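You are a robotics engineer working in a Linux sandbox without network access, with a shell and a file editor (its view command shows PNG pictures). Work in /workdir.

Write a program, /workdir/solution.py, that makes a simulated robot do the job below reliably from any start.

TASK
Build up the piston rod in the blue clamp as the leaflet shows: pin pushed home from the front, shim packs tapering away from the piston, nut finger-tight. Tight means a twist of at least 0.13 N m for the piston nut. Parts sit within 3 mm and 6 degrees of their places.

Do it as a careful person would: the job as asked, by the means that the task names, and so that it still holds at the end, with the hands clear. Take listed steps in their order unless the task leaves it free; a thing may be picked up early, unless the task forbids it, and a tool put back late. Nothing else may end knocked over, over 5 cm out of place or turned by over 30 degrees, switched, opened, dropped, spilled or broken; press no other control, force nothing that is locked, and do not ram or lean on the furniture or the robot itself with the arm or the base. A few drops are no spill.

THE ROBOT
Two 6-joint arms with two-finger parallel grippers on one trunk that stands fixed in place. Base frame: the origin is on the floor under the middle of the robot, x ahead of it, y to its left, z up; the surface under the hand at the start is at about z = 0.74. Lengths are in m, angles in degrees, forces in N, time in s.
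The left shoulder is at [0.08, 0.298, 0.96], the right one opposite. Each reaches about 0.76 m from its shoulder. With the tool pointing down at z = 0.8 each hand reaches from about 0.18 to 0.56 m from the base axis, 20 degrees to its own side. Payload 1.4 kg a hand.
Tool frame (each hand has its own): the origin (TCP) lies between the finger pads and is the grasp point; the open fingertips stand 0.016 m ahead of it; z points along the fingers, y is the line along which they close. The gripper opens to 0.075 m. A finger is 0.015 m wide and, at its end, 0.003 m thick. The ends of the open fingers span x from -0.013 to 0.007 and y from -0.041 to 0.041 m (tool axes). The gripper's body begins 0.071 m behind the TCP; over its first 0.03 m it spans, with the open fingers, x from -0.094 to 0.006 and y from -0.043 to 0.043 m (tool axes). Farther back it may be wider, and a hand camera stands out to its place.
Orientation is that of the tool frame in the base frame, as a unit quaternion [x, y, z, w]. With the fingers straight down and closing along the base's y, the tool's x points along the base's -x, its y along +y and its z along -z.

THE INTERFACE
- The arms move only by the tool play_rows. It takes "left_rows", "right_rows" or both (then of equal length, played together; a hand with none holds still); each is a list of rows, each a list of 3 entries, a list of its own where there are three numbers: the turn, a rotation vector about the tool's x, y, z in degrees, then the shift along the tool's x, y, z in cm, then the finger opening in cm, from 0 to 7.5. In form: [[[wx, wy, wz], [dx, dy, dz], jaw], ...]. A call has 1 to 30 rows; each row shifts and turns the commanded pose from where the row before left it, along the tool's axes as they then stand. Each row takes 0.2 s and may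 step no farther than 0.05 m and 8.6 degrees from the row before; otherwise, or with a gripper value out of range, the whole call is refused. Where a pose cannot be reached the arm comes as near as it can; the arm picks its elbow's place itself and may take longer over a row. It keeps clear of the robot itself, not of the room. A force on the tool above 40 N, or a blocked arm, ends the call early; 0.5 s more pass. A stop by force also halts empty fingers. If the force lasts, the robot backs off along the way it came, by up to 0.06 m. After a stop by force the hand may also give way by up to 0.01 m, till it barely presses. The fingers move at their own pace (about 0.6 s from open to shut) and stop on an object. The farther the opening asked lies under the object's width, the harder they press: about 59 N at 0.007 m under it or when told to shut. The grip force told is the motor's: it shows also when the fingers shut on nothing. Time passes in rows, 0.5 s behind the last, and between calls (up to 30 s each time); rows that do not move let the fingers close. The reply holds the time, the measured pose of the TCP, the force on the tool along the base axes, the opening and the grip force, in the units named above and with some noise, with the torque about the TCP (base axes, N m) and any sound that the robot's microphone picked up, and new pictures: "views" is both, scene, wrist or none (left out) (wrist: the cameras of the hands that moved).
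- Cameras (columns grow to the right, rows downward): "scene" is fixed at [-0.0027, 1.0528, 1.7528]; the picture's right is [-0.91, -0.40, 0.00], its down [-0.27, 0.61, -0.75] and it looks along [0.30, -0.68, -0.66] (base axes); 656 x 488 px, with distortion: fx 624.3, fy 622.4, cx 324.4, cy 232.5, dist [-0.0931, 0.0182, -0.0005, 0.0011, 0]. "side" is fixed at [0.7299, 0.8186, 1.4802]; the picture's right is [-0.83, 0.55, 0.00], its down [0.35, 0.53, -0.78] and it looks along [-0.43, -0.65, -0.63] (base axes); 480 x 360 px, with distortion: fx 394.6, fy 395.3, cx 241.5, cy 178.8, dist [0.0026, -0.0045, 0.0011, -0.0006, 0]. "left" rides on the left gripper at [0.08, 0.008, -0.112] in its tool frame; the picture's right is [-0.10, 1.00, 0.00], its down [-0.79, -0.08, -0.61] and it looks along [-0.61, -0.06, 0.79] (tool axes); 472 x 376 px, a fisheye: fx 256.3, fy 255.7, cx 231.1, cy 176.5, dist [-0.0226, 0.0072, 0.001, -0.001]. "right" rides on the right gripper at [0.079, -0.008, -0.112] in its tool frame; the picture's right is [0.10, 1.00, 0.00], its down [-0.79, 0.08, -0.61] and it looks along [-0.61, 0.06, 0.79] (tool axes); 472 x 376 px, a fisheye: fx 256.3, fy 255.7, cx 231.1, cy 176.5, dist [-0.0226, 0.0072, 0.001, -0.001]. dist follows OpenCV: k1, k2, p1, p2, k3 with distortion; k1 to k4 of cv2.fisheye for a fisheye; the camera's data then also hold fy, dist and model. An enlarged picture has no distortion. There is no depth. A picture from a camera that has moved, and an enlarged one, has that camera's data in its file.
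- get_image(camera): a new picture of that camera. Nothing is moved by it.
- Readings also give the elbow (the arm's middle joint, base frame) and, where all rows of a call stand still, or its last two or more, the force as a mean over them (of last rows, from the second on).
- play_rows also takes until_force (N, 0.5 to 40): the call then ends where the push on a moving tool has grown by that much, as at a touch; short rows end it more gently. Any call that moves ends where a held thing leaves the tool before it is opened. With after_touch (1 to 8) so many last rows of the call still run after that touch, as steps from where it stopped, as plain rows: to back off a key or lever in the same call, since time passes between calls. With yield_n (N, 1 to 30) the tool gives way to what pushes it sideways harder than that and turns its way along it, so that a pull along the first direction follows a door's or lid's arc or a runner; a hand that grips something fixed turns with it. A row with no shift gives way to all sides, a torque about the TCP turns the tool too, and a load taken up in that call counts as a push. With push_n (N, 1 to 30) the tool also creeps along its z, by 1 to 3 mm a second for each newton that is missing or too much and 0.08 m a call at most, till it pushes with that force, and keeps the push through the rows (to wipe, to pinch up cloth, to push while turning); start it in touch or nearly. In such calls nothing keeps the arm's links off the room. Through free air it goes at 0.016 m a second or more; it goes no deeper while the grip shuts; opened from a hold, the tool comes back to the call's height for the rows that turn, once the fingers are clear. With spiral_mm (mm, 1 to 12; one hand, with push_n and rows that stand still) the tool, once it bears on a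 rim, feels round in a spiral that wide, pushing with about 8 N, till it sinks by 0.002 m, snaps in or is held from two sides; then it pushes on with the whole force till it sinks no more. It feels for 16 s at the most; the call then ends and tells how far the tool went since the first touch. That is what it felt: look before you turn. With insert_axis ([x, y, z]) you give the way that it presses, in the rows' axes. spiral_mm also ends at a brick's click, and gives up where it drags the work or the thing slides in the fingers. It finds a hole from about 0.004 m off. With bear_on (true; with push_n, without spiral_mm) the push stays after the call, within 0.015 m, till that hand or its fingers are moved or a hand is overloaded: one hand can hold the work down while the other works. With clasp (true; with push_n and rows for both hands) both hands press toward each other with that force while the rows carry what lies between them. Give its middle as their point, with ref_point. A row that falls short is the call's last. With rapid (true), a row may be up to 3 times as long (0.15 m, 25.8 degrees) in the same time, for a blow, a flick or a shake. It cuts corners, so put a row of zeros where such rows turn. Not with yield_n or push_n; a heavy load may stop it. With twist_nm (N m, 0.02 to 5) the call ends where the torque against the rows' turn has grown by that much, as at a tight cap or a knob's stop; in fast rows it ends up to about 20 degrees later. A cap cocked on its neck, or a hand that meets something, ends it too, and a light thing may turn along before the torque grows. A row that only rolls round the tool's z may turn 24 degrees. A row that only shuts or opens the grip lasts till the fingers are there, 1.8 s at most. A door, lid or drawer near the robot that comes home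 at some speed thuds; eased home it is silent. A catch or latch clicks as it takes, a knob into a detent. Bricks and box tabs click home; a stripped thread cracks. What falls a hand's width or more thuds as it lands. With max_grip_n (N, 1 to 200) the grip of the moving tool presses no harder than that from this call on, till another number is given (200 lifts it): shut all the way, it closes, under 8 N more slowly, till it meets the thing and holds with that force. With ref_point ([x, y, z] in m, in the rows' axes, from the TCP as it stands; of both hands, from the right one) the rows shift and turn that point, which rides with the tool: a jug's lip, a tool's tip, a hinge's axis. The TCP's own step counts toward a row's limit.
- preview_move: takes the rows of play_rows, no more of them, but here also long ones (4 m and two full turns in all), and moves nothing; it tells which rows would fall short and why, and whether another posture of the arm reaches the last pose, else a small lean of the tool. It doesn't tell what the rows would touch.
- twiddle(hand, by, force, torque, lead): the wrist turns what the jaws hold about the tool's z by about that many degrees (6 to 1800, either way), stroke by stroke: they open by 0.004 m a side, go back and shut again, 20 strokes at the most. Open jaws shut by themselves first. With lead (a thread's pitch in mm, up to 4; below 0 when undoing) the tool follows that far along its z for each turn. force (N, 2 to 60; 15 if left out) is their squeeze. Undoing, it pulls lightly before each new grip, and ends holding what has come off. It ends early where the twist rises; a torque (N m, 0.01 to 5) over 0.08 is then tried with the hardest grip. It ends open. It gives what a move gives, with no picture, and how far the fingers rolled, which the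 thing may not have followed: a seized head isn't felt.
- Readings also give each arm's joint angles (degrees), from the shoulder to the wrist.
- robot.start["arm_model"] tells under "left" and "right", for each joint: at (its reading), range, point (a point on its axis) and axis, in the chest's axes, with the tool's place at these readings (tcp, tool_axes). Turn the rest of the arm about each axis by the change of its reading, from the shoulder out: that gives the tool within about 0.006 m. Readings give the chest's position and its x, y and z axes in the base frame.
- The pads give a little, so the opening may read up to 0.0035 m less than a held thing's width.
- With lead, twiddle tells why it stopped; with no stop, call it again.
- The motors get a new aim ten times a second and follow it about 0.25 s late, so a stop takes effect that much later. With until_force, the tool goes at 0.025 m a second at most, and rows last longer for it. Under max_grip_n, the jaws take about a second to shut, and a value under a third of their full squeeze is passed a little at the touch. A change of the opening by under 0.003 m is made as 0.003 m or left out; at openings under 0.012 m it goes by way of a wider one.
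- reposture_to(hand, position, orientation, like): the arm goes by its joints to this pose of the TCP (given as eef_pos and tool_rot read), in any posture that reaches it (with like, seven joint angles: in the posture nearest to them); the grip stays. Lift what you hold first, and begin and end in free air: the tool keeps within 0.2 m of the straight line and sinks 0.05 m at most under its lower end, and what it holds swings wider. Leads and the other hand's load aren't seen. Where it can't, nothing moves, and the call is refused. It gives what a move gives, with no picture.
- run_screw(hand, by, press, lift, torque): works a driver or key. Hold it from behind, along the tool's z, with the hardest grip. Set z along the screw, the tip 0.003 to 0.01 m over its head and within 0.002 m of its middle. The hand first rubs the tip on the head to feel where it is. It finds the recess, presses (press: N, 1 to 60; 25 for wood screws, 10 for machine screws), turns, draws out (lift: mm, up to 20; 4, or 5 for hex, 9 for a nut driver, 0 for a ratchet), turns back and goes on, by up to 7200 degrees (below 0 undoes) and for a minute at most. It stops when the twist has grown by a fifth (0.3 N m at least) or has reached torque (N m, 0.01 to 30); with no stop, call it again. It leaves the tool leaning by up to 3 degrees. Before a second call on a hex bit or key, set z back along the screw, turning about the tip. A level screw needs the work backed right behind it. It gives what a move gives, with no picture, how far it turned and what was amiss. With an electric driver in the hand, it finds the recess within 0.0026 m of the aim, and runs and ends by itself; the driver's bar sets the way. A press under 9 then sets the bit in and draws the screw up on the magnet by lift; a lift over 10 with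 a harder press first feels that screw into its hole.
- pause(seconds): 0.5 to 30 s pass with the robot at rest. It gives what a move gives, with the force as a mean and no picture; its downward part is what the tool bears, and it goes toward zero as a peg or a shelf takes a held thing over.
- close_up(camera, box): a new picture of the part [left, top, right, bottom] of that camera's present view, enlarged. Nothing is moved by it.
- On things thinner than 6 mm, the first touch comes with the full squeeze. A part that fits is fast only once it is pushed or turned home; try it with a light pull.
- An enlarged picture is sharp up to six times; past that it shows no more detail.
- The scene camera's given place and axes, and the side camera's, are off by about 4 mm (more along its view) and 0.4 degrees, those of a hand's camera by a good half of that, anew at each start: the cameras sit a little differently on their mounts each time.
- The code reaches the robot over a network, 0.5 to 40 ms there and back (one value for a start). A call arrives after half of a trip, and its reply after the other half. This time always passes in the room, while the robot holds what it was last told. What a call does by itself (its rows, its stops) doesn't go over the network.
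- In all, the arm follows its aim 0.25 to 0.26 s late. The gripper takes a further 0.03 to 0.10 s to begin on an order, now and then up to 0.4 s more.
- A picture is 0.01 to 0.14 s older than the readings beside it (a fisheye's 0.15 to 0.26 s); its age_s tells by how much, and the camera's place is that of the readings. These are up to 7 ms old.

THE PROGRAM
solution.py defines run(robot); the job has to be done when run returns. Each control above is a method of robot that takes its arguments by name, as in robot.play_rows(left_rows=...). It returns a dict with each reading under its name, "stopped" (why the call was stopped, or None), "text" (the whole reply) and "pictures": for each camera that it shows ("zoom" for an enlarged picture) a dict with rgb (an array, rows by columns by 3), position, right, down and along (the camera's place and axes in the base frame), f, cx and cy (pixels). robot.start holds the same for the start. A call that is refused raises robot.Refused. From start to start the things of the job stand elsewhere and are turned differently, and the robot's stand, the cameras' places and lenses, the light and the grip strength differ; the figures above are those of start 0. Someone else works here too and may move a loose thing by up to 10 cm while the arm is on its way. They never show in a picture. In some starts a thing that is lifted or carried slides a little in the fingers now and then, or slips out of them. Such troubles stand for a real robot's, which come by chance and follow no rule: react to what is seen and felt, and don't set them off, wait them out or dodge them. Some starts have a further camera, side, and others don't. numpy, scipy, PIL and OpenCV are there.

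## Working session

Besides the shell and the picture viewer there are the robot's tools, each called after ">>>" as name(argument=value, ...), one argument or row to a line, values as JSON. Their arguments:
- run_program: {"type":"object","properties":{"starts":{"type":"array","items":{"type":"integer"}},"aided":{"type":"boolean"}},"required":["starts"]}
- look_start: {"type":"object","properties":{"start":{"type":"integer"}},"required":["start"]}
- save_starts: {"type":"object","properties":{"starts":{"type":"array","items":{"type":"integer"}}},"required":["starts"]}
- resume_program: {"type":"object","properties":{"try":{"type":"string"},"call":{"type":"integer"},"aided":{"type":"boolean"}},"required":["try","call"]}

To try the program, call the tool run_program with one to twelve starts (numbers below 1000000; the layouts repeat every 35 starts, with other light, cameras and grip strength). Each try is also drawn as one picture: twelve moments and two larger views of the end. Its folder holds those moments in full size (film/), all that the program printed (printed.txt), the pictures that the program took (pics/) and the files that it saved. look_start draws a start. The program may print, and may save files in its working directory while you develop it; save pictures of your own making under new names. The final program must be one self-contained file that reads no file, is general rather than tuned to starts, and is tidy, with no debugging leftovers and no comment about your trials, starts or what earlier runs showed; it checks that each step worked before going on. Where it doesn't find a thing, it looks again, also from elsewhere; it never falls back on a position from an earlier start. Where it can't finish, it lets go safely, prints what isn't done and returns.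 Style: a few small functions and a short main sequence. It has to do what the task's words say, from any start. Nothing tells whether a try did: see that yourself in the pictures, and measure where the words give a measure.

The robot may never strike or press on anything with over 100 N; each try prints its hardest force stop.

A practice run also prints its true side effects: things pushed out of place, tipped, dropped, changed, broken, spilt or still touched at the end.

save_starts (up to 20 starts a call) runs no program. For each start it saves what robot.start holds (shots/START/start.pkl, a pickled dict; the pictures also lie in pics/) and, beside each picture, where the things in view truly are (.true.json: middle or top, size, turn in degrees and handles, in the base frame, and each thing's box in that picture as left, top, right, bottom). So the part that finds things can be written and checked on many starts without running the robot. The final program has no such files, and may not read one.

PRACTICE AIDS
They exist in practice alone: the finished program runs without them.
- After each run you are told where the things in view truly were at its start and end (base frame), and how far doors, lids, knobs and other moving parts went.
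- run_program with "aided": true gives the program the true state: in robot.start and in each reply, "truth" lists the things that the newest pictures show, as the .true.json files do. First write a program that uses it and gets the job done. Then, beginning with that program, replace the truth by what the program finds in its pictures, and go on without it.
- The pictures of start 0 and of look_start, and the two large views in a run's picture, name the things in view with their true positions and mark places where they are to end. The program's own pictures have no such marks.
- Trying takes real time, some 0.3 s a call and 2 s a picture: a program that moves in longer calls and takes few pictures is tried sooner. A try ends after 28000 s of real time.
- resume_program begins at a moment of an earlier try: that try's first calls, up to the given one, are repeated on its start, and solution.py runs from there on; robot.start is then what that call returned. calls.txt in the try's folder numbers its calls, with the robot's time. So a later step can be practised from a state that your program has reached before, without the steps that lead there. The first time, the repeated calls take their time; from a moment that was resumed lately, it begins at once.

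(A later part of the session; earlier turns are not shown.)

```bash
cd /workdir/dev; cat src/a_core.py src/b_see.py
```

```text
"""Builds up the valved piston rod in the blue clamp."""
import itertools

import cv2
import numpy as np
from scipy.optimize import least_squares
from scipy.spatial.transform import Rotation

TABLE = 0.74
EX, EY, UP = np.eye(3)
norm = np.linalg.norm


class Trouble(Exception):
    """A step could not be done."""


# ---------------------------------------------------------------- geometry

def unit(v):
    return v / norm(v, axis=-1, keepdims=True)


def turn(vector):
    """Rotation matrix of a rotation vector in degrees."""
    return cv2.Rodrigues(np.radians(np.asarray(vector, float)))[0]


def turn_of(R):
    """Rotation vector, in degrees, of a rotation matrix."""
    sine = np.array([R[2, 1] - R[1, 2], R[0, 2] - R[2, 0], R[1, 0] - R[0, 1]]) / 2
    return np.degrees(sine / (norm(sine) + 1e-15) * np.arctan2(norm(sine), (np.trace(R) - 1) / 2))


def bearing(v):
    return np.degrees(np.arctan2(v[1], v[0]))


def level(p, z):
    return np.array([p[0], p[1], z])


class Pose:
    """A rigid placement; calling it maps points, @ chains placements."""

    def __init__(self, p=(0, 0, 0), R=np.eye(3)):
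        self.p, self.R = np.array(p, float), R

    def __call__(self, points):
        return np.asarray(points, float) @ self.R.T + self.p

    def __matmul__(self, other):
        return Pose(self(other.p), self.R @ other.R)

    def __add__(self, shift):
        return Pose(self.p + shift, self.R)

    @property
    def inv(self):
        return Pose(-self.R.T @ self.p, self.R.T)


def attitude(heading, lean, bank=0):
    """Fingers leaning from straight down toward a heading, hand camera underneath."""
    return turn(UP * heading) @ turn(EX * bank) @ turn(EY * -lean) @ np.diag([-1.0, 1, -1])


# -------------------------------------------------------------- kinematics

UPPER, FORE, WRIST, HAND, OFFSET, BEND = 0.264, 0.2522, 0.074, 0.1663, 0.044, 13.77
LOW, HIGH = np.array([[-140, -85, 30, -85, -85, -114], [140, 115, 172, 85, 85, 114]])


def joints_for(root, tool):
    w = tool([-OFFSET, 0, -HAND]) - root
    back = turn(UP * -bearing(w))
    (u, _, v), (x, _, z) = back @ w, (back @ tool.R).T
    pitch = np.arctan2(z[0], -z[2])
    x0 = np.array([-np.cos(pitch), 0, -np.sin(pitch)])
    u, v = u - 0.02 - WRIST * np.sin(pitch), v + WRIST * np.cos(pitch)
    d = np.hypot(u, v)
    elbow, rise = np.degrees(np.arccos(np.clip(
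        [(UPPER ** 2 + FORE ** 2 - d * d) / (2 * UPPER * FORE),
         (UPPER ** 2 + d * d - FORE ** 2) / (2 * UPPER * d)], -1, 1)))
    rise += bearing((u, v))
    return np.array([bearing(w), 90 - rise, 180 + BEND - elbow,
                     rise + elbow - 90 - BEND - np.degrees(pitch),
                     np.degrees(np.arcsin(z[1])), bearing((x @ x0, x @ np.cross(z, x0)))])


def chain(root, q):
    """The tool's pose, and the shoulder, elbow and the two wrist points."""
    upper, fore, pitch, swing, roll = np.radians(
        [90 - q[1], 90 + BEND - q[1] - q[2], 180 - q[1] - q[2] - q[3], q[4], q[5]])
    base = Pose(root, turn(UP * q[0]))
    points = base(np.cumsum([[0.02, 0, 0], [UPPER * np.cos(upper), 0, UPPER * np.sin(upper)],
                             [FORE * np.cos(fore), 0, FORE * np.sin(fore)],
                             [WRIST * np.sin(pitch), 0, -WRIST * np.cos(pitch)]], 0))
    s, c = np.sin(pitch), np.cos(pitch)
    z = np.array([s * np.cos(swing), np.sin(swing), -c * np.cos(swing)])
    x0, y0 = np.array([-c, 0, -s]), np.array([-s * np.sin(swing), np.cos(swing), c * np.sin(swing)])
    R = base.R @ np.array([x0 * np.cos(roll) + y0 * np.sin(roll), y0 * np.cos(roll) - x0 * np.sin(roll), z]).T
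    return Pose(points[3] + R @ [OFFSET, 0, HAND], R), points


# ------------------------------------------------------------------ vision

def camera_pose(picture):
    u, _, v = np.linalg.svd(np.array([picture["right"], picture["down"], picture["along"]]).T)
    return Pose(picture["position"], u @ v)


class View:
    """A picture with its lens and the place that it was taken from."""

    def __init__(self, picture, pose=None):
        self.lens, self.rgb, self.pose = picture, picture["rgb"], pose or camera_pose(picture)
        self.soft = cv2.GaussianBlur(np.sqrt(self.rgb.astype(np.float32) + 4), (0, 0), 0.9)

    def project(self, points):
        lens, c = self.lens, self.pose.inv(points)
        xy = c[..., :2] / np.maximum(c[..., 2:], 1e-3)
        r, k = norm(xy, axis=-1, keepdims=True) + 1e-9, lens.get("dist")
        if lens.get("model") == "fisheye":
            t = np.arctan(r)
            xy = xy * t * np.polyval([*k[::-1], 1], t * t) / r
        elif k is not None:
            xy = xy * np.polyval([k[1], k[0], 1], np.minimum(r, 1) ** 2)
        return xy * [lens["f"], lens.get("fy", lens["f"])] + [lens["cx"], lens["cy"]]

    def on_plane(self, pixel, z):
        """Where a pixel of an enlarged picture meets a level plane."""
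        ray = self.pose.R @ [pixel[0] - self.lens["cx"], pixel[1] - self.lens["cy"], self.lens["f"]]
        return self.pose.p + ray * (z - self.pose.p[2]) / ray[2]

    def inside(self, pixels, margin=3):
        return ((pixels > margin) & (pixels < np.array(self.rgb.shape[1::-1]) - 1 - margin)).all(-1)

    def colours(self, points):
        return sample(self.rgb, self.project(points)).astype(np.float32)


def sample(image, pixels):
    grid = pixels.reshape(-1, pixels.shape[-2], 2).astype(np.float32)
    values = cv2.remap(image, grid, None, cv2.INTER_LINEAR, borderMode=cv2.BORDER_REPLICATE)
    return values.reshape(*pixels.shape[:-1], *image.shape[2:])


# Outlines are arrays of rows [point, tangent].

def line(a, b, n=10):
    a, b = np.array(a, float), np.array(b, float)
    return np.hstack([a + (b - a) * np.linspace(0.08, 0.92, n)[:, None], np.tile(unit(b - a), (n, 1))])


def circle(centre, radius, n=32, axes=(EX, EY)):
    a = (np.arange(n)[:, None] + 0.5) * 2 * np.pi / n
    return np.hstack([centre + radius * (np.cos(a) * axes[0] + np.sin(a) * axes[1]),
                      np.cos(a) * axes[1] - np.sin(a) * axes[0]])


def polygon(corners, z, n=10):
    return np.vstack([line(level(a, z), level(b, z), n) for a, b in zip(corners, np.roll(corners, 1, 0))])


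def oblong(a, b):
    return np.array([[a, b], [-a, b], [-a, -b], [a, -b]])


def prism(corners, low, high, eye, n=10):
    """The visible edges of an upright prism with anticlockwise corners."""
    ahead = np.roll(corners, -1, 0)
    seen = ((ahead - corners)[:, ::-1] * [1, -1] * (eye[:2] - corners)).sum(1) > 0
    edges = [polygon(corners, high, n)]
    edges += [line(level(a, low), level(b, low), n) for a, b in zip(corners[seen], ahead[seen])]
    edges += [line(level(a, low), level(a, high), n) for a in corners[seen | np.roll(seen, 1)]]
    return np.vstack(edges)


def turned(*profile, sides=48):
    """The corners of a solid that is turned about z, from pairs of diameter and height in mm."""
    return np.vstack([circle(UP * z / 1000, d / 2000, sides)[:, :3] for d, z in profile])


def puck(diameter, low, high, bevel=0.6, sides=48):
    inner = diameter - 2 * bevel
    return turned((inner, low), (diameter, low + bevel), (diameter, high - bevel), (inner, high), sides=sides)


def silhouette(pieces, eye, step=0.0012):
    """The outline of convex pieces taken together, each given by its corners."""
    axes = np.linalg.svd([np.vstack(pieces).mean(0) - eye])[2]

    def flat(points):
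        seen = (points - eye) @ axes.T
        return (seen[:, 1:] / seen[:, :1] * norm(eye)).astype(np.float32)

    loops = [piece[cv2.convexHull(flat(piece), returnPoints=False)[:, 0]] for piece in pieces]
    outlines = []
    for loop in loops:
        closed = np.vstack([loop, loop[:1]])
        run = np.r_[0, np.cumsum(norm(np.diff(flat(closed), axis=0), axis=1))]
        marks = np.arange(step / 2, run[-1], step)
        points = np.array([np.interp(marks, run, axis) for axis in closed.T]).T
        others = [flat(other) for other in loops if other is not loop]
        free = [all(cv2.pointPolygonTest(other, spot, False) < 0 for other in others) for spot in flat(points).tolist()]
        outlines.append(np.hstack([points, unit(np.diff(closed, axis=0))[np.searchsorted(run, marks) - 1]])[free])
    return np.vstack(outlines)


def unhidden(outline, eye, corner, opposite):
    """The part of an outline that a box does not hide."""
    start, way = outline[:, :3], eye - outline[:, :3] + 1e-12
    a, b = (np.array(corner) + 4e-4 - start) / way, (np.array(opposite) - 4e-4 - start) / way
    return outline[np.maximum(np.minimum(a, b).max(1), 0) > np.maximum(a, b).min(1)]


def traced(view, shape, pose):
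    """The points of a shape's outline, their pixels and their normals in the picture."""
    outline = shape(pose.inv(view.pose.p))
    points = pose(outline[:, :3])
    pixels = view.project(points)
    normals = unit(view.project(points + 1e-4 * outline[:, 3:] @ pose.R.T) - pixels + 1e-9)[:, ::-1] * [1, -1]
    keep = view.inside(pixels)
    return points[keep], pixels[keep], normals[keep]


def contrast(view, pixels, normals):
    return norm(sample(view.soft, pixels + normals) - sample(view.soft, pixels - normals), axis=-1)


def search(view, shape, poses, reach):
    """Of these poses, shifted across the view by up to reach, the one that lies best on edges."""
    best = (-1, poses[0])
    for pose in poses:
        points, pixels, normals = traced(view, shape, pose)
        if len(points) < 12:
            continue
        scale = view.lens["f"] / view.pose.inv(points.mean(0))[2]
        step = max(1.5, reach * scale / 22)
        shifts = np.array(list(itertools.product(np.arange(-22, 23) * step, repeat=2)))
        shifts = shifts[norm(shifts, axis=1) <= reach * scale]
        spots, across = pixels + shifts[:, None], normals * step * 0.8
        edge = contrast(view, spots, across) - contrast(view, spots, across[:, ::-1] * [1, -1])
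        scores = np.tanh(edge / 0.8).mean(1)
        if scores.max() > best[0]:
            best = scores.max(), pose + view.pose.R[:, :2] @ shifts[scores.argmax()] / scale
    return best[1]


def fit(view, shape, pose, spread, reach=5.0, prior=None):
    """Moves a shape onto the picture's edges. spread is the doubt about its turn (degrees) and
    its place (m) along its own axes. Gives the pose and the share of the outline that was met."""
    prior, share, stiff = prior or pose, 0.0, np.diag(1.0 / np.square(spread))
    for window in np.geomspace(reach, 1.6, 7):
        points, pixels, normals = traced(view, shape, pose)
        if len(points) < 12:
            return pose, 0.0
        steps = np.arange(-np.ceil(window) - 2, np.ceil(window) + 2.1, 0.5)
        edge = contrast(view, pixels[:, None] + steps[:, None] * normals[:, None], normals[:, None] * 0.7)
        left, middle, right = edge[:, :-2], edge[:, 1:-1], edge[:, 2:]
        merit = (middle > left) * (middle >= right) * np.sqrt(middle) * np.exp(-0.5 * (steps[1:-1] / window) ** 2)
        at = np.arange(len(points)), merit.argmax(1)
        gap = steps[1:-1][at[1]] + 0.25 * (left - right)[at] / np.minimum((left - 2 * middle + right)[at], -1e-6)
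        trust = np.clip((middle[at] - 0.12) / 0.4, 0, 1) * (merit[at] > 0)
        moves = [np.cross(axis, points - pose.p) * np.pi / 180 for axis in pose.R.T] + list(pose.R.T)
        J = np.array([((view.project(points + 1e-5 * m) - pixels) * normals).sum(1) * 1e5 for m in moves]).T
        home, x = prior.inv @ pose, np.zeros(6)
        for _ in range(5):
            weighted = J.T * (trust / (1 + ((gap - J @ x) / (0.4 * window)) ** 2) ** 2)
            x = np.linalg.solve(weighted @ J + stiff, weighted @ gap - stiff @ np.r_[turn_of(home.R), home.p])
        pose = pose @ Pose(x[3:], turn(x[:3]))
        share = np.mean((trust > 0.3) & (abs(gap - J @ x) < 1.3))
    return pose, share


def locate(view, shape, guess, spread, spins=(0,)):
    """Finds a shape near a guess, whose doubt is spread. Gives its pose and the share of its outline that was met."""
    far, toward = 2.5 * max(spread[3:5]), unit(level(guess.p - view.pose.p, 0))
    tries = [Pose(guess.p + toward * step, guess.R @ turn(UP * spin))
             for step in np.linspace(-far, far, 2 * int(far / 0.004) + 3) for spin in spins]
    pose = search(view, shape, tries, far)
    for reach in (7, 3.5):
        pose, share = fit(view, shape, pose, spread, reach, Pose(guess.p, pose.R) if len(spins) > 1 else guess)
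    return pose, share


def blob(mask):
    """The middle and the area of a mask's largest patch."""
    count, _, stats, middles = cv2.connectedComponentsWithStats(mask.astype(np.uint8))
    k = 1 + stats[1:, 4].argmax() if count > 1 else 0
    return middles[k], stats[k, 4] * (count > 1)


def is_blue(rgb):
    r, g, b = np.moveaxis(rgb.astype(float), -1, 0)
    return (b > 1.55 * r + 6) & (b > 1.3 * g + 4)


def is_red(rgb):
    r, g, b = np.moveaxis(rgb.astype(float), -1, 0)
    return (r > 1.7 * g + 6) & (r > 1.5 * b + 6)
```

```bash
cd /workdir/dev; cat src/c_shapes.py src/d_arm.py
```

```text
# ------------------------------------------------------------------ shapes

BLOCK, POCKET = np.array([0.022, 0.028, 0.060]), np.array([0.0105, 0.0125])
PIN_HEIGHT = 0.046


def clamp_shape(eye):
    """The clamp, from the middle of its foot; the pin goes in along x."""
    edges = [circle(level(bolt, 0.011), 0.00745, 16) for bolt in oblong(0.039, 0.059)]
    edges += [prism(oblong(0.05, 0.07), 0, 0.0095, eye), prism(oblong(*BLOCK[:2] - 2e-4), 0.01, BLOCK[2], eye),
              polygon(oblong(*POCKET), BLOCK[2], 6), circle([-BLOCK[0], 0, PIN_HEIGHT], 0.0049, 12, (EY, UP))]
    return unhidden(np.vstack(edges), eye, BLOCK * [-1, -1, 0], BLOCK)


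def see_clamp(view, guess):
    """The clamp's pose in an enlarged picture, or None."""
    middle, area = blob(is_blue(view.rgb))
    if area < 500:
        return None
    guess = guess + (view.on_plane(middle, TABLE + 0.04) - guess(UP * 0.04))
    toward, pivot = unit(guess.p - view.pose.p), Pose(UP * 0.04)
    tries = [guess @ pivot @ Pose(guess.R.T @ toward * far, turn(guess.R.T @ toward * roll)) @ pivot.inv
             for far in np.linspace(-0.036, 0.036, 7) for roll in (-5, -2.5, 0, 2.5, 5)]
    pose = search(view, clamp_shape, tries, 0.006)
    for reach in (9, 4):
        pose, share = fit(view, clamp_shape, pose, [5] * 3 + [0.02] * 3, reach)
    return pose if share > 0.55 else None


def fingers_shape(width):
    """The outline of both fingertips in the tool's frame."""
    tip = [[-0.0187, 0, -0.001], [-0.003, 0, 0.016], [0.007, 0, 0.016], [0.007, 0.0025, 0.016], [0.007, 0.008, -0.005]]
    ends = [(np.array(tip) + EY * width / 2) * [1, side, 1] for side in (1, -1)]
    outline = np.vstack([line(a, b, 8) for end in ends for a, b in zip(end, end[1:])])
    return lambda eye: outline


SEAT, SHOULDER, TIP, POCKET_DEPTH = 0.034, 0.160, 0.204, 0.028
EYE, KNOB, PIN_LENGTH = np.array([0.010, 0.012, 0.028]), 0.030, 0.048
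PIN = [piece[:, [2, 0, 1]] for piece in (puck(22, -30, 0, 2.2), turned((9.5, 0), (9.5, 44.8), (5.3, 48)))]


def eye_shape(eye):
    """The rod's lower end, from the middle of its foot; the cross hole lies along x."""
    neck = silhouette([puck(20, 28, 34, 0.3), turned((14, 34), (14, 70))], eye, 0.0025)
    hole = circle([np.sign(eye[0]) * EYE[0], 0, 0.014], 0.0053, 12, (EY, UP))
    outline = np.vstack([prism(oblong(*EYE[:2]), 0, EYE[2], eye), hole, neck[neck[:, 2] < 0.055]])
    return unhidden(outline, eye, [-0.008, -0.008, EYE[2]], [0.008, 0.008, SEAT + 0.01])


def stand_shape(eye):
    """The rod's lower end in the socket of its stand."""
    rod, socket = eye_shape(eye), np.array([0.0145, 0.0165, 0.0187])
    return np.vstack([unhidden(rod, eye, socket * [-1, -1, -1], socket), prism(oblong(*socket[:2]), 0, socket[2], eye)])


def tip_shape(covered):
    """The rod's upper end, as far as it stands out of what is built up."""
    pieces = [turned((14, 100), (14, 159.2), (12.4, 160)), turned((10, 160), (10, 190)),
              turned((9.7, 190), (9.7, 203), (7.8, 204))]

    def shape(eye):
        outline = silhouette(pieces, eye, 0.001)
        return outline[outline[:, 2] > max(covered + 0.004, 0.145)]
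    return shape


def pin_shape(eye):
    """The pin, from the front of its knob; it points along x."""
    return np.vstack([silhouette(PIN, eye), circle(EX * -KNOB, 0.0088, 24, (EY, UP))])


# -------------------------------------------------------------------- arms

OPEN = 0.075


def lattice(low, high, step=0.011):
    axes = [np.linspace(a, b, int(np.ceil((b - a) / step)) + 1) for a, b in zip(low, high)]
    return np.stack(np.meshgrid(*axes), -1).reshape(-1, 3)


FINGER = np.vstack([lattice([back, 0, z], [0.007, thick, z]) for z, back, thick in [
    (0.016, -0.004, 0.003), (0.006, -0.013, 0.006), (-0.005, -0.023, 0.009), (-0.018, -0.035, 0.012),
    (-0.032, -0.048, 0.016), (-0.045, -0.072, 0.02), (-0.057, -0.094, 0.023), (-0.069, -0.094, 0.023)]])
BODY = np.vstack([lattice([-0.094, -0.043, -0.09], [0.006, 0.043, -0.071]),
                  lattice([-0.074, -0.03, -0.15], [-0.014, 0.03, -0.1], 0.015),
                  lattice([-0.005, -0.02, -0.133], [0.098, 0.02, -0.112], 0.015)])


class Solid:
    """An upright block with rounded corners that stands on the table."""

    def __init__(self, pose, top, radius=0.0, half=(0, 0)):
        self.pose, self.top, self.radius, self.half = pose, top, radius, np.array(half)

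    def distance(self, points):
        aside = norm(np.maximum(abs(self.pose.inv(points)[:, :2]) - self.half, 0), axis=1) - self.radius
        return np.maximum(aside, points[:, 2] - self.top)


TRUNK = [Solid(Pose(), 0.855, half=(0.162, 0.55))] + [Solid(Pose([0.06, y, 0]), 0.99, 0.09) for y in (-0.3, 0.3)]
TOP = Solid(Pose([0.7, 0, 0]), TABLE, half=(0.6, 1.0))
HEADROOM = Solid(Pose([0.7, 0, 0]), 0.976, half=(0.4, 1.0))


def reachable(q, spare=0):
    return bool((q > LOW + spare).all() and (q < HIGH - spare).all())


def between(a, b, step):
    return list(np.linspace(a, b, int(np.ceil(abs(b - a).max() / step)) + 1)[1:])


class Arm:
    """One arm. Poses are true ones: the readings, corrected by the joint offsets found in calibration."""

    def __init__(self, robot, name, side):
        self.robot, self.name, self.side, self.jaw = robot, name, side, OPEN
        self.root = self.nominal = np.array([0.06, 0.3 * side, 0.96])
        self.offsets, self.skew, self.load = np.zeros(6), Pose(), np.zeros((0, 3))
        self.note(robot.start)
        self.aim = self.read
        self.lens = robot.start["pictures"].get(name) or robot.get_image(camera=name)["pictures"][name]
        self.mount = self.read.inv @ camera_pose(self.lens)

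    def note(self, reply):
        self.width, self.force = reply[self.name + "_grip_width"], np.array(reply[self.name + "_contact_force"])
        self.read = Pose(reply[self.name + "_eef_pos"], Rotation.from_quat(reply[self.name + "_tool_rot"]).as_matrix())
        return reply

    @property
    def joints(self):
        return joints_for(self.nominal, self.read) + self.offsets

    @property
    def tool(self):
        return self.pose_at(self.joints)

    def pose_at(self, q):
        return chain(self.root, q)[0]

    def posture(self, tool):
        return joints_for(self.root, tool)

    def clearance(self, q, solids, jaw=None, load=None):
        """How near the arm and its load come to a solid or the robot's trunk, or the hand's body to the table."""
        tool, links = chain(self.root, q)
        finger = FINGER + EY * (jaw or max(self.jaw, self.width)) / 2
        hand = tool(np.vstack([BODY, finger, finger * [1, -1, 1], self.load if load is None else load]))
        limbs = np.vstack([np.linspace(links[1], links[2], 12), np.linspace(links[2], links[3], 4)])
        points, girth = np.vstack([hand, limbs]), np.r_[np.zeros(len(hand)), [0.04] * 11, [0.058] * 5]
        gaps = [solid.distance(points) - girth for solid in solids] + [solid.distance(hand) + 0.006 for solid in TRUNK]
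        return np.concatenate(gaps + [hand[:len(BODY), 2] - TABLE]).min()

    def play(self, poses, **options):
        """Commands these poses, one a row. Tells why it was stopped, if it was."""
        for first in range(0, len(poses), 30):
            batch = poses[first:first + 30]
            steps = [a.inv @ b for a, b in zip([self.aim] + batch, batch)]
            rows = [[turn_of(step.R).tolist(), (step.p * 100).tolist(), self.jaw * 100] for step in steps]
            stopped = self.note(self.robot.play_rows(**{self.name + "_rows": rows}, **options))["stopped"]
            self.aim = self.read if stopped or norm(batch[-1].p - self.read.p) > 0.04 else batch[-1]
            if stopped:
                return stopped

    def follow(self, path, pace=0.035, **options):
        """Goes through a list of postures, by no more than pace (m) a row."""
        poses, last = [], joints_for(self.nominal, self.aim)
        for q in np.clip(np.array(path) - self.offsets, LOW, HIGH):
            fine = [chain(self.nominal, a)[0] for a in np.linspace(last, q, 9)]
            steps = [a.inv @ b for a, b in zip(fine, fine[1:])]
            count = 8 * max(max(norm(step.p) / pace, norm(turn_of(step.R)) / 7.5) for step in steps)
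            poses += [chain(self.nominal, a)[0] for a in np.linspace(last, q, int(count) + 2)[1:]]
            last = q
        return self.play(poses, **options)

    def shift(self, way, spin=np.zeros(3), pace=0.01, **options):
        """Moves the command along a straight line."""
        shares = np.linspace(0, 1, int(max(norm(way) / pace, norm(spin) / 5)) + 2)[1:]
        return self.play([Pose(self.aim.p + way * s, turn(spin * s) @ self.aim.R) for s in shares], **options)

    def move(self, goal, **options):
        """Goes straight to a pose, keeping the lead that the command has over the soft joints."""
        goal = chain(self.nominal, self.posture(goal) - self.offsets)[0]
        spin = turn_of(goal.R @ self.read.R.T)
        return self.shift(goal.p - self.read.p, spin * (norm(spin) > 0.6), **options)

    def settle(self, goal, within=0.0004):
        """Repeats a move until friction leaves the hand near enough."""
        for _ in range(8):
            if self.move(goal) or norm((self.tool.p - goal.p) * [1, 1, 0.5]) < within:
                return

    def grip(self, jaw, force=200):
        self.jaw = jaw
        self.play([self.aim] * 3, max_grip_n=force)

    def lifted(self, q, height, radius):
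        """The posture raised to a height and drawn in to a radius, as far as the arm allows."""
        tool = self.pose_at(q)
        out = level(tool.p - self.root, 0)
        for r in np.arange(min(radius, norm(out)), 0.15, -0.02):
            raised = self.posture(tool + unit(out) * (r - norm(out)) + UP * max(0, height - tool.p[2]))
            if reachable(raised):
                return raised
        return q

    def route(self, goal, solids):
        """A short way to a posture that keeps clear of the solids."""
        start = self.joints
        ways = [[start, self.lifted(start, height, radius), self.lifted(goal, height, radius), goal]
                for height in (0, 0.83, 0.88, 0.95, 1.03, 1.08, 1.14) for radius in (1, 0.4, 0.3)]
        ways.sort(key=lambda way: sum(abs(b - a).max() for a, b in zip(way, way[1:])))
        ends = [(q, self.clearance(q, solids) - 0.004) for q in (start, goal)]
        for margin in (0.03, 0.015):
            for way in ways:
                if all(self.clearance(q, solids) > min([margin] + [least + 0.001 * abs(q - end).max() for end, least in ends])
                       for a, b in zip(way, way[1:]) for q in between(a, b, 2.0)):
                    return [b for a, b in zip(way, way[1:]) if abs(b - a).max() > 0.01] or [goal]
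        raise Trouble("no clear way for the %s arm" % self.name)

    def travel(self, goal, solids):
        if self.follow(self.route(self.posture(goal), solids + [TOP])):
            raise Trouble("the %s arm met something on its way" % self.name)

    def look(self, point, half):
        """An enlarged picture of what lies within half (m) of a point."""
        self.note(self.robot.pause(seconds=0.5))
        camera, size = self.tool @ self.skew @ self.mount, np.array(self.lens["rgb"].shape[1::-1])
        reach = np.clip(self.lens["f"] * half / norm(point - camera.p), 30, 180)
        middle = np.clip(View(self.lens, camera).project(point), reach, size - reach)
        box = [int(v) for v in np.r_[middle - reach, middle + reach]]
        return View(self.robot.close_up(camera=self.name, box=box)["pictures"]["zoom"], camera)


# ------------------------------------------------------------- calibration

def find_fingertips(arm):
    """Corrects the hand camera's place by where it sees the fingertips."""
    view, shape = arm.look(arm.tool(UP * 0.016), 0.055), fingers_shape(arm.width)
    pose = search(view, shape, [arm.tool], 0.007)
    for reach in (5, 2):
        pose, share = fit(view, shape, pose, [0.05] * 3 + [0.002] * 3, reach, arm.tool)
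    if share > 0.65:
        arm.mount = arm.mount + -arm.tool.inv(pose.p)
    return share > 0.65


def viewpoints(arm, target, banks=(0,)):
    """The postures high over everything from which the target is in plain view, steepest first."""
    ray, outward = unit(np.array([-0.28, 0, 0.96])), bearing(target - arm.root)
    for lean, aside, bank, height in itertools.product(range(-15, 46, 10), (0, 20, -20, 45, -45, 70, -70), banks, (1.13, 1.08)):
        R = attitude(outward + aside, lean, bank)
        tool = Pose(target + R @ ray * (height - target[2]) / (R @ ray)[2] - R @ arm.mount.p, R)
        q = arm.posture(tool)
        if reachable(q, 4) and tool.p[0] > 0.2 and tool.p[1] * arm.side > -0.1 and arm.clearance(q, [HEADROOM], OPEN) > 0.02:
            yield q


def varied(postures, count):
    """Some postures that are as unlike as can be."""
    chosen = postures[:1]
    while len(chosen) < min(count, len(postures)):
        chosen.append(max(postures, key=lambda q: min(norm((q - c) * [2, 2, 1.5, 1, 1, 0.6]) for c in chosen)))
    return chosen


def calibrate(arms, sightings, clamp):
    """Finds the arms' joint offsets and roots at which all sightings of the clamp agree. Gives the clamp's pose."""
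    doubt = np.tile([0.7, 1, 1, 4, 4, 4, 7, 7, 2, 0.3, 0.3, 0.3], 2)

    def unpack(x):
        for arm, errors in zip(arms, x[:24].reshape(2, 12)):
            arm.offsets, arm.root, arm.skew = errors[:6], arm.nominal + errors[6:9] / 1000, Pose(R=turn(errors[9:]))
        return Pose(level(x[24:] / 1000, TABLE), turn(UP * x[26]))

    def misfit(x):
        home, errors = unpack(x).inv, [x[:24] / doubt]
        for arm, q, seen in sightings:
            error = home @ arm.pose_at(q + arm.offsets) @ arm.skew @ arm.mount @ seen
            errors.append(np.r_[1000 * error(UP * 0.03) - UP * 30, 4 * turn_of(error.R)])
        return np.concatenate(errors)

    return unpack(least_squares(misfit, np.r_[np.zeros(24), clamp.p[:2] * 1000, 0], loss="soft_l1").x)
```

```bash
cd /workdir/dev; cat src/e_parts.py src/g_job.py; for f in build.py hooks.py xc.py xb.py x5.py dv.py pk.py truth.py; do echo "### $f"; cat $f; done
```

```text
# ------------------------------------------------------------------- parts

PEG = TABLE + 0.022


class Part:
    """A thing to be fitted. Sizes are given in mm; pose is where it was last seen."""

    spins, leans, lift = (0,), (45, 40, 50, 35, 53, 30, 56, 25, 20), 0.05

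    def __init__(self, name, diameter, height, colour, rest=TABLE, squeeze=25, pieces=None, bevel=0.55):
        self.name, self.colour, self.rest, self.squeeze, self.pose = name, np.array(colour), rest, squeeze, None
        self.radius, self.width, self.height = diameter / 2000, diameter / 1000, height / 1000
        self.pieces = pieces or [puck(diameter, 0, height, bevel)]

    def shape(self, eye):
        return silhouette(self.pieces, eye)

    resting = shape

    @property
    def middle(self):
        return UP * self.height / 2

    @property
    def hold(self):
        """The point that is taken between the pads."""
        return UP * (0.003 if self.pose.p[2] > TABLE + 0.015 else 0.0095 + 0.003 * (self.height > 0.02))

    def headings(self, outward):
        return outward + np.arange(-110, 111, 10)

    def solids(self):
        return [Solid(self.pose, self.pose.p[2] + max(self.height, 0.006), self.radius)]


class Nut(Part):
    spins = range(0, 60, 10)

    def __init__(self):
        super().__init__("nut", 18.4, 8, (0, 0, 0), pieces=[puck(18.4, 0, 8, 0.7, 6)], squeeze=30)
        self.width = 0.016

    def headings(self, outward):
        return bearing(self.pose.R[:, 0]) + np.arange(-150, 211, 60)


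class Rod(Part):
    leans, middle, hold, spins = (57, 55, 60), UP * 0.025, UP * 0.066, (-6, -3, 0, 3, 6)
    shape, resting = staticmethod(eye_shape), staticmethod(stand_shape)

    def __init__(self):
        super().__init__("rod", 14, 204, (0, 0, 0), TABLE + 0.01, 200, [turned(*[(18, z) for z in range(0, 205, 12)], sides=6)])

    def headings(self, outward):
        return bearing(self.pose.R[:, 0]) + np.arange(-180, 180, 10)

    def solids(self):
        return [Solid(self.pose, self.pose.p[2] + TIP, 0.007), Solid(self.pose, self.pose.p[2] + SEAT, 0, (0.015, 0.017))]


class Pin(Part):
    leans, middle, hold, spins = (38, 42, 46), EX * 0.005, np.array([-0.019, 0, 0.001]), (-6, -3, 0, 3, 6)
    shape = resting = staticmethod(pin_shape)

    def __init__(self):
        super().__init__("pin", 22, 22, (0, 0, 0), TABLE + 0.032, 200, PIN)

    def headings(self, outward):
        return [bearing(self.pose.R[:, 0])]

    def solids(self):
        return [Solid(self.pose @ Pose(EX * 0.009), self.pose.p[2] + 0.011, 0, (0.04, 0.012))]


def rings():
    """What goes on the rod, in the leaflet's order."""
    rubber = [puck(36, 0, 12), turned((31.4, 12), (24, 29.4), (22.8, 30))]
    c = (0, 0, 0)
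    return [Part("bump washer", 38, 3, c, PEG),
            Part("bump rubber", 36, 30, c, squeeze=10, pieces=rubber),
            Part("end cover", 46, 12, c),
            Part("seal head", 40, 22, c, pieces=[puck(39, 0, 22), puck(40, 6, 10, 0.6)]),
            Part("rod seal", 26, 9, c, squeeze=10),
            Part("seal keeper", 32, 3, c, PEG),
            Part("spring", 23, 30, c, squeeze=15, bevel=1.2),
            Part("spring collar", 28, 9, c),
            Part("stop plate", 30, 4, c, PEG),
            Part("small blue shims", 23, 2, c, PEG, bevel=0.05),
            Part("large blue shims", 35, 2, c, PEG, bevel=0.05),
            Part("piston", 40, 14, c, pieces=[puck(39, 0, 14), puck(40, 2.5, 11.5, 0.2)]),
            Part("large silver shims", 35, 2, c, PEG, bevel=0.05),
            Part("medium silver shims", 28, 2, c, PEG, bevel=0.05),
            Part("small silver shims", 19, 2, c, PEG, bevel=0.05),
            Part("small black washer", 18, 3, c, PEG)]


# ------------------------------------------------------------------ taking

GRASP = np.array([0.002, 0, 0.0105])
SIGHT = np.linspace([0.08, 0, -0.112], GRASP, 16)[1:-3]


def hand_at(point, heading, lean):
    R = attitude(heading, lean)
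    return Pose(point - R @ GRASP, R)


def opening(part):
    return min(OPEN, 2 * part.radius + 0.018)


def merit(arm, tools, solids, jaw):
    """How well the hand can stand in all these poses: the room it has, less for a twisted wrist."""
    postures = [arm.posture(tool) for tool in tools]
    if not all(reachable(q, 2.5) for q in postures):
        return -1
    room = min(arm.clearance(q, solids, jaw, SIGHT) for q in postures)
    return min(room, 0.02) + 0.02 - 1.5e-4 * abs(postures[0][4:]).max() if room > 0.005 else -1


def plan(bench, part, goal, stops, keyed=False):
    """The arm, and its poses for taking a part and for holding it at a goal; the stops are offsets
    from the goal that it has to reach as well. A keyed part keeps its turn to the goal. Or None."""
    best, solids, source, target = (0, None), bench.solids(part), part.pose(part.hold), goal(part.hold)
    around = [solid for solid in solids if solid not in bench.work(stops)]
    for (rank, lean), arm in itertools.product(enumerate(part.leans), bench.arms):
        if best[0] > 0.08 - 0.003 * rank:
            break

        def rated(point, headings, offsets, solids):
            tools = [hand_at(point, heading, lean) for heading in headings]
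            return [(merit(arm, [tool + way for way in offsets], solids, opening(part)), tool) for tool in tools]

        headings = np.array(part.headings(bearing(source - arm.root)))
        takes = rated(source, headings, [UP * 0, UP * 0.04], solids)
        if max(take[0] for take in takes) < 0:
            continue
        swing = bearing(goal.R[:, 0]) - bearing(part.pose.R[:, 0])
        puts = rated(target, headings + swing if keyed else bearing(target - arm.root) + np.arange(-60, 61, 15), stops, around)
        for (a, take), (b, put) in zip(takes, puts) if keyed else itertools.product(takes, puts):
            if a + b - 0.003 * rank > best[0]:
                best = a + b - 0.003 * rank, (arm, take, put)
    return best[1]


def sight(arm, part, doubt):
    """Looks whether a part lies where it is thought to, and notes its exact pose."""
    view = arm.look(part.pose(part.middle), max(part.radius, 0.02) + 3 * doubt + 0.003)
    pose, share = locate(view, part.resting, part.pose, [0.7, 0.7, 6, doubt, doubt, min(doubt, 0.003)], part.spins)
    if share > 0.5:
        part.pose = pose
    return share > 0.5


def take(bench, arm, part, tool):
    """Takes a part, with the hand leaning and heading as in tool. Gives its pose in the hand, or None."""
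    def over_part():
        R = turn(UP * (bearing(part.pose.R[:, 0]) - yaw) * (len(part.spins) > 1)) @ tool.R
        return Pose(part.pose(part.hold) - R @ GRASP, R)

    yaw, arm.jaw = bearing(part.pose.R[:, 0]), opening(part)
    back = UP * 0.04 if part.height < 0.1 else level(tool.R[:, 2], 0) * -0.035
    bench.travel(arm, tool + back)
    if not sight(arm, part, 0.006):
        return None
    arm.settle(over_part() + back / 3, 0.002)
    arm.settle(over_part(), 0.001)
    sight(arm, part, 0.0012)
    arm.settle(over_part(), 0.0007)
    held = arm.tool.inv @ part.pose
    arm.grip(0, part.squeeze)
    if abs(arm.width - part.width + 0.001) > 0.004:
        arm.grip(opening(part))
        arm.move(arm.tool + back)
        return None
    held = held + EY * -held(part.hold)[1]
    arm.shift(UP * 0.012, pace=0.003)
    arm.shift(UP * 0.03)
    arm.load = held(np.vstack(part.pieces)[::3])
    return held


def in_hand(arm, part, held):
    """The part's pose in the hand as the camera sees it now, or None."""
    view = arm.look((arm.tool @ held)(part.middle), max(part.radius, 0.02) + 0.006)
    pose, share = locate(view, part.shape, arm.tool @ held, [1.5, 1.5, 1.5, 0.001, 0.001, 0.001])
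    return arm.tool.inv @ pose if share > 0.4 else None


### build.py
import sys,glob
s=''.join(open(f).read() for f in sorted(glob.glob('/workdir/dev/src/*.py')))
if len(sys.argv)>1: s+='\n'+open('/workdir/dev/hooks.py').read()+''.join('\n'+open('/workdir/dev/'+a).read() for a in sys.argv[1:])
open('/workdir/solution.py','w').write(s.rstrip('\n')+'\n')
compile(s,'solution.py','exec')
### hooks.py
import pickle, time
from PIL import Image
np.set_printoptions(precision=4,suppress=True,linewidth=200)
_L=open('log.txt','a'); _N=[0]; TAG=['']; SAVE=[True]
def log(*a): print(*a,file=_L,flush=True)
class Spy:
    def __init__(s,r): s._r=r; s.start=r.start; s.Refused=r.Refused; s.last=r.start
    def __getattr__(s,n):
        f=getattr(s._r,n)
        def call(**k):
            r=f(**k);_N[0]+=1
            if 'left_eef_pos' in r:s.last=r
            x=[l for l in r.get('text','').split('\n') if l and not l.startswith(('left_','right_','chest','t:','left joints','right joints','truth'))]
            if n not in('close_up','get_image') and (x or r.get('stopped')): log('  #%d'%_N[0],n,{a:b for a,b in k.items() if 'rows' not in a},'STOP',r.get('stopped'),x)
            return r
        return call
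_look=Arm.look
def _look2(self,point,half):
    v=_look(self,point,half);v.name='%03d_%s'%(_N[0],TAG[0])
    if SAVE[0]:pickle.dump(dict(pic=v.lens,cam=(v.pose.p,v.pose.R),tool=(self.tool.p,self.tool.R),w=self.width,point=point,arm=self.name),open(v.name+'.pkl','wb'))
    return v
Arm.look=_look2
_fit=fit
def fit(view,shape,pose,*a,**k):
    P,share=_fit(view,shape,pose,*a,**k)
    if hasattr(view,'name'):
        d=view.__dict__.setdefault('dots',{});d[getattr(shape,'__qualname__','s')]=(traced(view,shape,P)[1],share)
        im=(255*(view.rgb/255)**.8).astype(np.uint8)
        for i,(px,sh) in enumerate(d.values()):
            c=[(255,0,0),(0,255,0),(255,255,0)][i%3]
            for u in px:cv2.circle(im,(int(u[0]*16),int(u[1]*16)),17,c,-1,shift=4)
            cv2.putText(im,'%.2f'%sh,(5+70*i,460),0,.7,c,2)
        Image.fromarray(im).save(view.name+'.jpg',quality=88)
    return P,share
def show(arm,tag='',goal=None):
    t=arm.tool;r=arm.robot.last
    log('#%d'%_N[0],tag,arm.name,'t',r['t'],'p',t.p,*(['err',((t.p-goal.p)*1000).round(1),'rot',turn_of(t.R@goal.R.T).round(1)] if goal else []),'F',arm.force,'T',r[arm.name+'_torque'],'w',arm.width,r[arm.name+'_grasp_force'])
def true(robot,name,k=0):
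    return [t for t in robot.start['truth'] if t['name']==name][k]
### xc.py
def rough_clamp(robot):
    grid=lattice([.25,-.2,.785],[.7,.25,.785],.003);n=len(np.unique(grid[:,0]));m=0
    for p in robot.start['pictures'].values():
        m=m+cv2.blur(is_blue(View(p).colours(grid.reshape(-1,n,3))).astype(np.float32),(17,19))
    return Pose(level(grid[np.argmax(m)],TABLE))
def park(arm,solids): arm.travel(Pose([.22,.42*arm.side,1.03],attitude(30*arm.side,20)),solids)
high=[Solid(Pose([.6,0,0]),.95,0,(.4,1))]
def prepare(robot):
    arms=[Arm(robot,'left',1),Arm(robot,'right',-1)];clamp=rough_clamp(robot);log('rough',clamp.p)
    sight=[]
    park(arms[1],high)
    for arm in arms:
        ok=False;guess=clamp
        for q in varied([q for q in viewpoints(arm,clamp(UP*.03),(0,15,-15)) if abs(q[5])<70],8):
            arm.travel(arm.pose_at(q),high)
            if not ok: TAG[0]='tips';ok=find_fingertips(arm)
            TAG[0]='clamp';v=arm.look(clamp(UP*.03),.115);P=see_clamp(v,clamp);P or log(arm.name,q.round(0),'failed')
            if P:sight.append((arm,arm.joints-arm.offsets,v.pose.inv@P));clamp=calibrate(arms,sight,clamp)
        park(arm,high)
    clamp=calibrate(arms,sight,clamp);log('clamp',clamp.p,turn_of(clamp.R),[(a.offsets.round(2),a.root) for a in arms])
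    E=[clamp.inv@arm.pose_at(q+arm.offsets)@arm.skew@arm.mount@seen for arm,q,seen in sight];log('cal worst',np.max([abs(np.r_[e(UP*.03)*1000-UP*30,turn_of(e.R)]) for e in E],0).round(2))
    pickle.dump(([(a.name,q,s.p,s.R) for a,q,s in sight],[(a.mount.p,a.mount.R) for a in arms]),open('sight.pkl','wb'))
    return arms,clamp
def tiles(arms):
    for arm,ys in zip(arms,((.55,.34,.13),(-.08,-.29))):
        for i,y in enumerate(ys):
            for x in (.29,.49,.69)[::1-2*(i%2)]:
                t=np.array([x,y,TABLE]);q=next(viewpoints(arm,t),None)
                if q is None:log('no view',x,y);continue
                arm.travel(arm.pose_at(q),high);TAG[0]='tile';v=arm.look(t,.16);log('tile',x,y,v.pose.p)
        park(arm,high)
def true_solids(robot,clamp):
    S={'plate':Solid(clamp,.757,0,(.05,.07)),'block':Solid(clamp,.8,0,BLOCK[:2])}
    for i,t in enumerate(robot.start['truth']):
        P=Pose(t['centre'],turn(UP*t['yaw']));z=t['foot_top_z'][1]
        if 'rod' in t['name'] and 'eyed' in t['name']:
            S['rod']=Solid(P,z,.007);S['socket']=Solid(P,.785,0,(.018,.018));S['holder']=Solid(P@Pose([.05,0,0]),.751,0,(.1,.05))
        elif 'pin' in t['name']:S['pin']=Solid(P,z,0,(.015,.04))
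        else:S[i]=Solid(P,z,t['size'][0]/2)
    return S
GRASP=np.array([.002,0,.0105])
### xb.py
class Bench:
    def __init__(s,robot):
        s.robot=robot;s.rod,s.pin,s.rings,s.nut=Rod(),Pin(),rings(),Nut();s.loose=[s.rod,s.pin,s.nut]+s.rings;s.fixed=[];s.built=[]
    def solids(s,but=None):
        return s.fixed+s.built+[x for p in s.loose if p is not but for x in p.solids()]
    def work(s,stops): return s.built
    def travel(s,arm,goal):
        for o in s.arms:
            if o is not arm and norm(o.tool.p-[.22,.42*o.side,1.03])>.03:park(o,s.solids())
        arm.travel(goal,s.solids())
def aided(robot):
    b=Bench(robot);b.arms,b.clamp=prepare(robot);T=robot.start['truth']
    shift=np.zeros(3)
    def put(part,t,dz=0):part.pose=Pose(level(t['centre'],t['foot_top_z'][0]+dz),turn(UP*(t['yaw']+90)))
    put(b.rod,true(robot,'eyed piston rod'));put(b.pin,true(robot,'clamp pin'),.011);b.pin.pose=b.pin.pose@Pose(EX*-.009)
    N={'bump washer':'bump washer','bump rubber':'bump rubber','end cover':'end cover','seal head':'seal head','rod seal':'rod seal','seal keeper':'seal keeper','spring':'top-out spring','spring collar':'spring collar','stop plate':'stop plate','small blue shims':'small shim pack','piston':'banded piston','medium silver shims':'medium shim pack'}
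    P={p.name:p for p in b.rings}
    for k,v in N.items():put(P[k],true(robot,v))
    o=P['bump washer'].pose.p;u=(P['medium silver shims'].pose.p-o)/2;w=P['small blue shims'].pose.p-o
    for k,(i,j) in {'small black washer':(1,0),'large silver shims':(1,1),'small silver shims':(0,2),'large blue shims':(2,2)}.items():P[k].pose=Pose(o+u*i+w*j)
    b.nut.pose=Pose([.3615,.371,.74])
    for p in b.loose:p.pose=Pose(p.pose.p+(np.array([.003,.004,0]) if p.pose.p[1]>-.05 else [.004,.004,0])+np.cross(UP*.012,p.pose.p-[.48,.08,0]),p.pose.R)
    b.fixed=[Solid(b.clamp,.757,0,(.05,.07)),Solid(b.rod.pose@Pose([0,-.05,0]),.751,0,(.05,.1))]
    b.built=[Solid(b.clamp,.8,0,BLOCK[:2])]
    return b
def stash(b,name):
    r=b.robot;b.robot=None
    for a in b.arms:a.robot=None
    import copy
    def enc(o):
        if isinstance(o,(Pose,Solid,Part,Arm,Bench)):return ('@',type(o).__name__,id(o),{k:enc(v) for k,v in o.__dict__.items() if not callable(v) or isinstance(v,Pose)})
        if isinstance(o,list):return [enc(v) for v in o]
        if isinstance(o,dict):return {k:enc(v) for k,v in o.items()}
        return o
    pickle.dump((enc(b),_N[0]),open(f'state_{name}.pk','wb'));log('STASH',name,'call',_N[0]);b.robot=r
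    for a in b.arms:a.robot=r
def unstash(robot,data):
    import base64,zlib
    e,n=pickle.loads(zlib.decompress(base64.b64decode(data)));_N[0]=n;seen={}
    def dec(o):
        if isinstance(o,tuple) and len(o)==4 and isinstance(o[0],str) and o[0]=='@':
            if o[2] not in seen:
                x=seen[o[2]]=object.__new__(globals()[o[1]]);x.__dict__.update({k:dec(v) for k,v in o[3].items()})
            return seen[o[2]]
        if isinstance(o,list):return [dec(v) for v in o]
        if isinstance(o,dict):return {k:dec(v) for k,v in o.items()}
        return o
    b=dec(e);b.robot=robot
    for a in b.arms:a.robot=robot
    return b
def fmt(P): return str((P.p*1000).round(1))+str(turn_of(P.R).round(1))
### x5.py
def run(robot):
    robot=Spy(robot);b=aided(robot);stash(b,'cal');rod=b.rod
    goal=b.clamp@Pose(UP*(BLOCK[2]-POCKET_DEPTH));b.built,keep=[],b.built;b.fixed+=keep
    arm,tk,put=plan(b,rod,goal,[UP*0,UP*.04],True);log(arm.name,arm.posture(tk),arm.posture(put))
    TAG[0]='rod';held=take(b,arm,rod,tk);show(arm,'took');log('held',fmt(held));b.loose.remove(rod)
    b.travel(arm,put+UP*.04);TAG[0]='rodhand'
    for k in range(2):
        h=in_hand(arm,rod,held);log('in hand',fmt(held.inv@h));held=h
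        v=arm.look(b.clamp(UP*.06),.045);C,sh=locate(v,clamp_shape,b.clamp,[.7,.7,1,.003,.003,.003]);log('clamp',fmt(b.clamp.inv@C),sh)
        mouth=C@Pose(UP*BLOCK[2])@held.inv;arm.settle(mouth+UP*.004);show(arm,'hover',mouth)
    stash(b,'hover')
    for z in (.002,0,-.002,-.004,-.008,-.014,-.02,-.026,-.029,-.032):
        arm.move(mouth+UP*z,pace=.003);show(arm,'down',mouth)
        if arm.tool.p[2]-mouth.p[2]>z+.005:break
    arm.look(b.clamp(UP*.06),.045);arm.grip(.04);TAG[0]='in';arm.look(b.clamp(UP*.06),.045);arm.load=arm.load[:0]
    arm.shift(level(arm.tool.R[:,2],0)*-.05);arm.shift(UP*.03);arm.look(b.clamp(UP*.08),.06);stash(b,'rod')
### dv.py
import glob,pickle,sys,time
from PIL import Image
exec(''.join(open(f).read() for f in sorted(glob.glob('/workdir/dev/src/*.py'))))
from mont import mont
np.set_printoptions(precision=4,suppress=True,linewidth=200)
def load(n): return pickle.load(open(n if n.startswith('/') else '/workdir/runs/'+n+'.pkl','rb'))
def drawn(view,*pairs):
    im=(255*(view.rgb/255)**.75).astype(np.uint8)
    for k,(shape,pose) in enumerate(pairs):
        for u in traced(view,shape,pose)[1]:cv2.circle(im,(int(u[0]*16),int(u[1]*16)),15,[(255,0,0),(0,255,0),(255,255,0)][k%3],-1,shift=4)
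    return im

def view_of(n):
    d=load(n);v=View(d['pic'],Pose(*d['cam']));v.d=d;v.tool=Pose(*d['tool']);return v
def files(run,pat): return sorted(glob.glob(f'/workdir/runs/{run}*/{pat}.pkl'))
def measure(v,shape,pose,w=3):
    pts,px,nn=traced(v,shape,pose);st=np.arange(-w,w+.01,.25)
    e=contrast(v,px[:,None]+st[:,None]*nn[:,None],nn[:,None]*.7);k=e.argmax(1)
    return st[k],e.max(1),px
def multi(views,make,x0,pose0,scale,rigid=False,its=6,w0=8,tilt=.3):
    """fits shape parameters x and one pose per view (or one for all)"""
    x=np.array(x0,float);poses=list(pose0);n=len(x)
    for w in np.geomspace(w0,1.5,its):
        rows=[];rhs=[]
        for i,v in enumerate(views):
            sh=make(x);pts,px,nn=traced(v,sh,poses[i]);g,c,_=measure(v,sh,poses[i],w);wt=np.clip((c-.15)/.5,0,1)/(1+(g/(.5*w))**2)*(abs(g)<w-.3)
            J=np.zeros((len(px),n+6*len(views)))
            for k in range(n):
                y=x.copy();y[k]+=.15;p2,q2,n2=traced(v,make(y),poses[i]);j=np.argmin(norm(px[:,None]-q2[None],axis=-1)+20*(1-abs(nn@n2.T)),1)
                J[:,k]=np.clip(((q2[j]-px)*(n2[j]*np.sign((n2[j]*nn).sum(1))[:,None]+nn)/2).sum(1)/.15,-20,20)
            P=poses[i];mv=[np.cross(a,pts-P.p)*np.pi/180 for a in np.eye(3)]+list(np.eye(3)*.001);o=n+(0 if rigid else 6*i)
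            J[:,o:o+6]=np.array([((v.project(pts+1e-3*m)-px)*nn).sum(1)*1e3 for m in mv]).T
            rows.append(J*wt[:,None]);rhs.append(g*wt)
        A=np.vstack(rows);b=np.concatenate(rhs);D=np.r_[1/np.array(scale,float),np.tile([1/tilt,1/tilt,.1,.05,.05,.05],len(views))]
        d=np.linalg.lstsq(np.vstack([A,np.diag(D)]),np.r_[b,D*np.r_[np.array(x0)-x,np.zeros(6*len(views))]],rcond=None)[0];x=x+d[:n]
        for i in range(len(views)):
            e=d[n+(0 if rigid else 6*i):][:6];poses[i]=Pose(poses[i].p+e[3:]*.001,turn(e[:3])@poses[i].R)
    return x,poses,np.sqrt(np.mean((b-A@d)**2))
### pk.py
# python3 pk.py out cols scale run pattern...
from dv import *
fs=[f for p in sys.argv[5:] for f in sorted(glob.glob(f'/workdir/runs/{sys.argv[4]}*/{p}.pkl'))]
ims=[]
for f in fs:
    im=(255*(load(f)['pic']['rgb']/255)**.8).astype(np.uint8)[::-1,::-1].copy();cv2.putText(im,f.split('/')[-1][:-4],(4,22),0,.7,(255,0,255),2);ims.append(im)
mont(ims,'/workdir/tmp/'+sys.argv[1],int(sys.argv[2]),float(sys.argv[3]))
### truth.py
import json,glob,pickle
def truth(s):
    T={}
    for f in glob.glob(f'/workdir/shots/{s}/pics/*.true.json'):
        for t in json.load(open(f))['things']: T[(t['name'],tuple(t['centre']))]=t
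    return list(T.values())
def start(s): return pickle.load(open(f'/workdir/shots/{s}/start.pkl','rb'))
```

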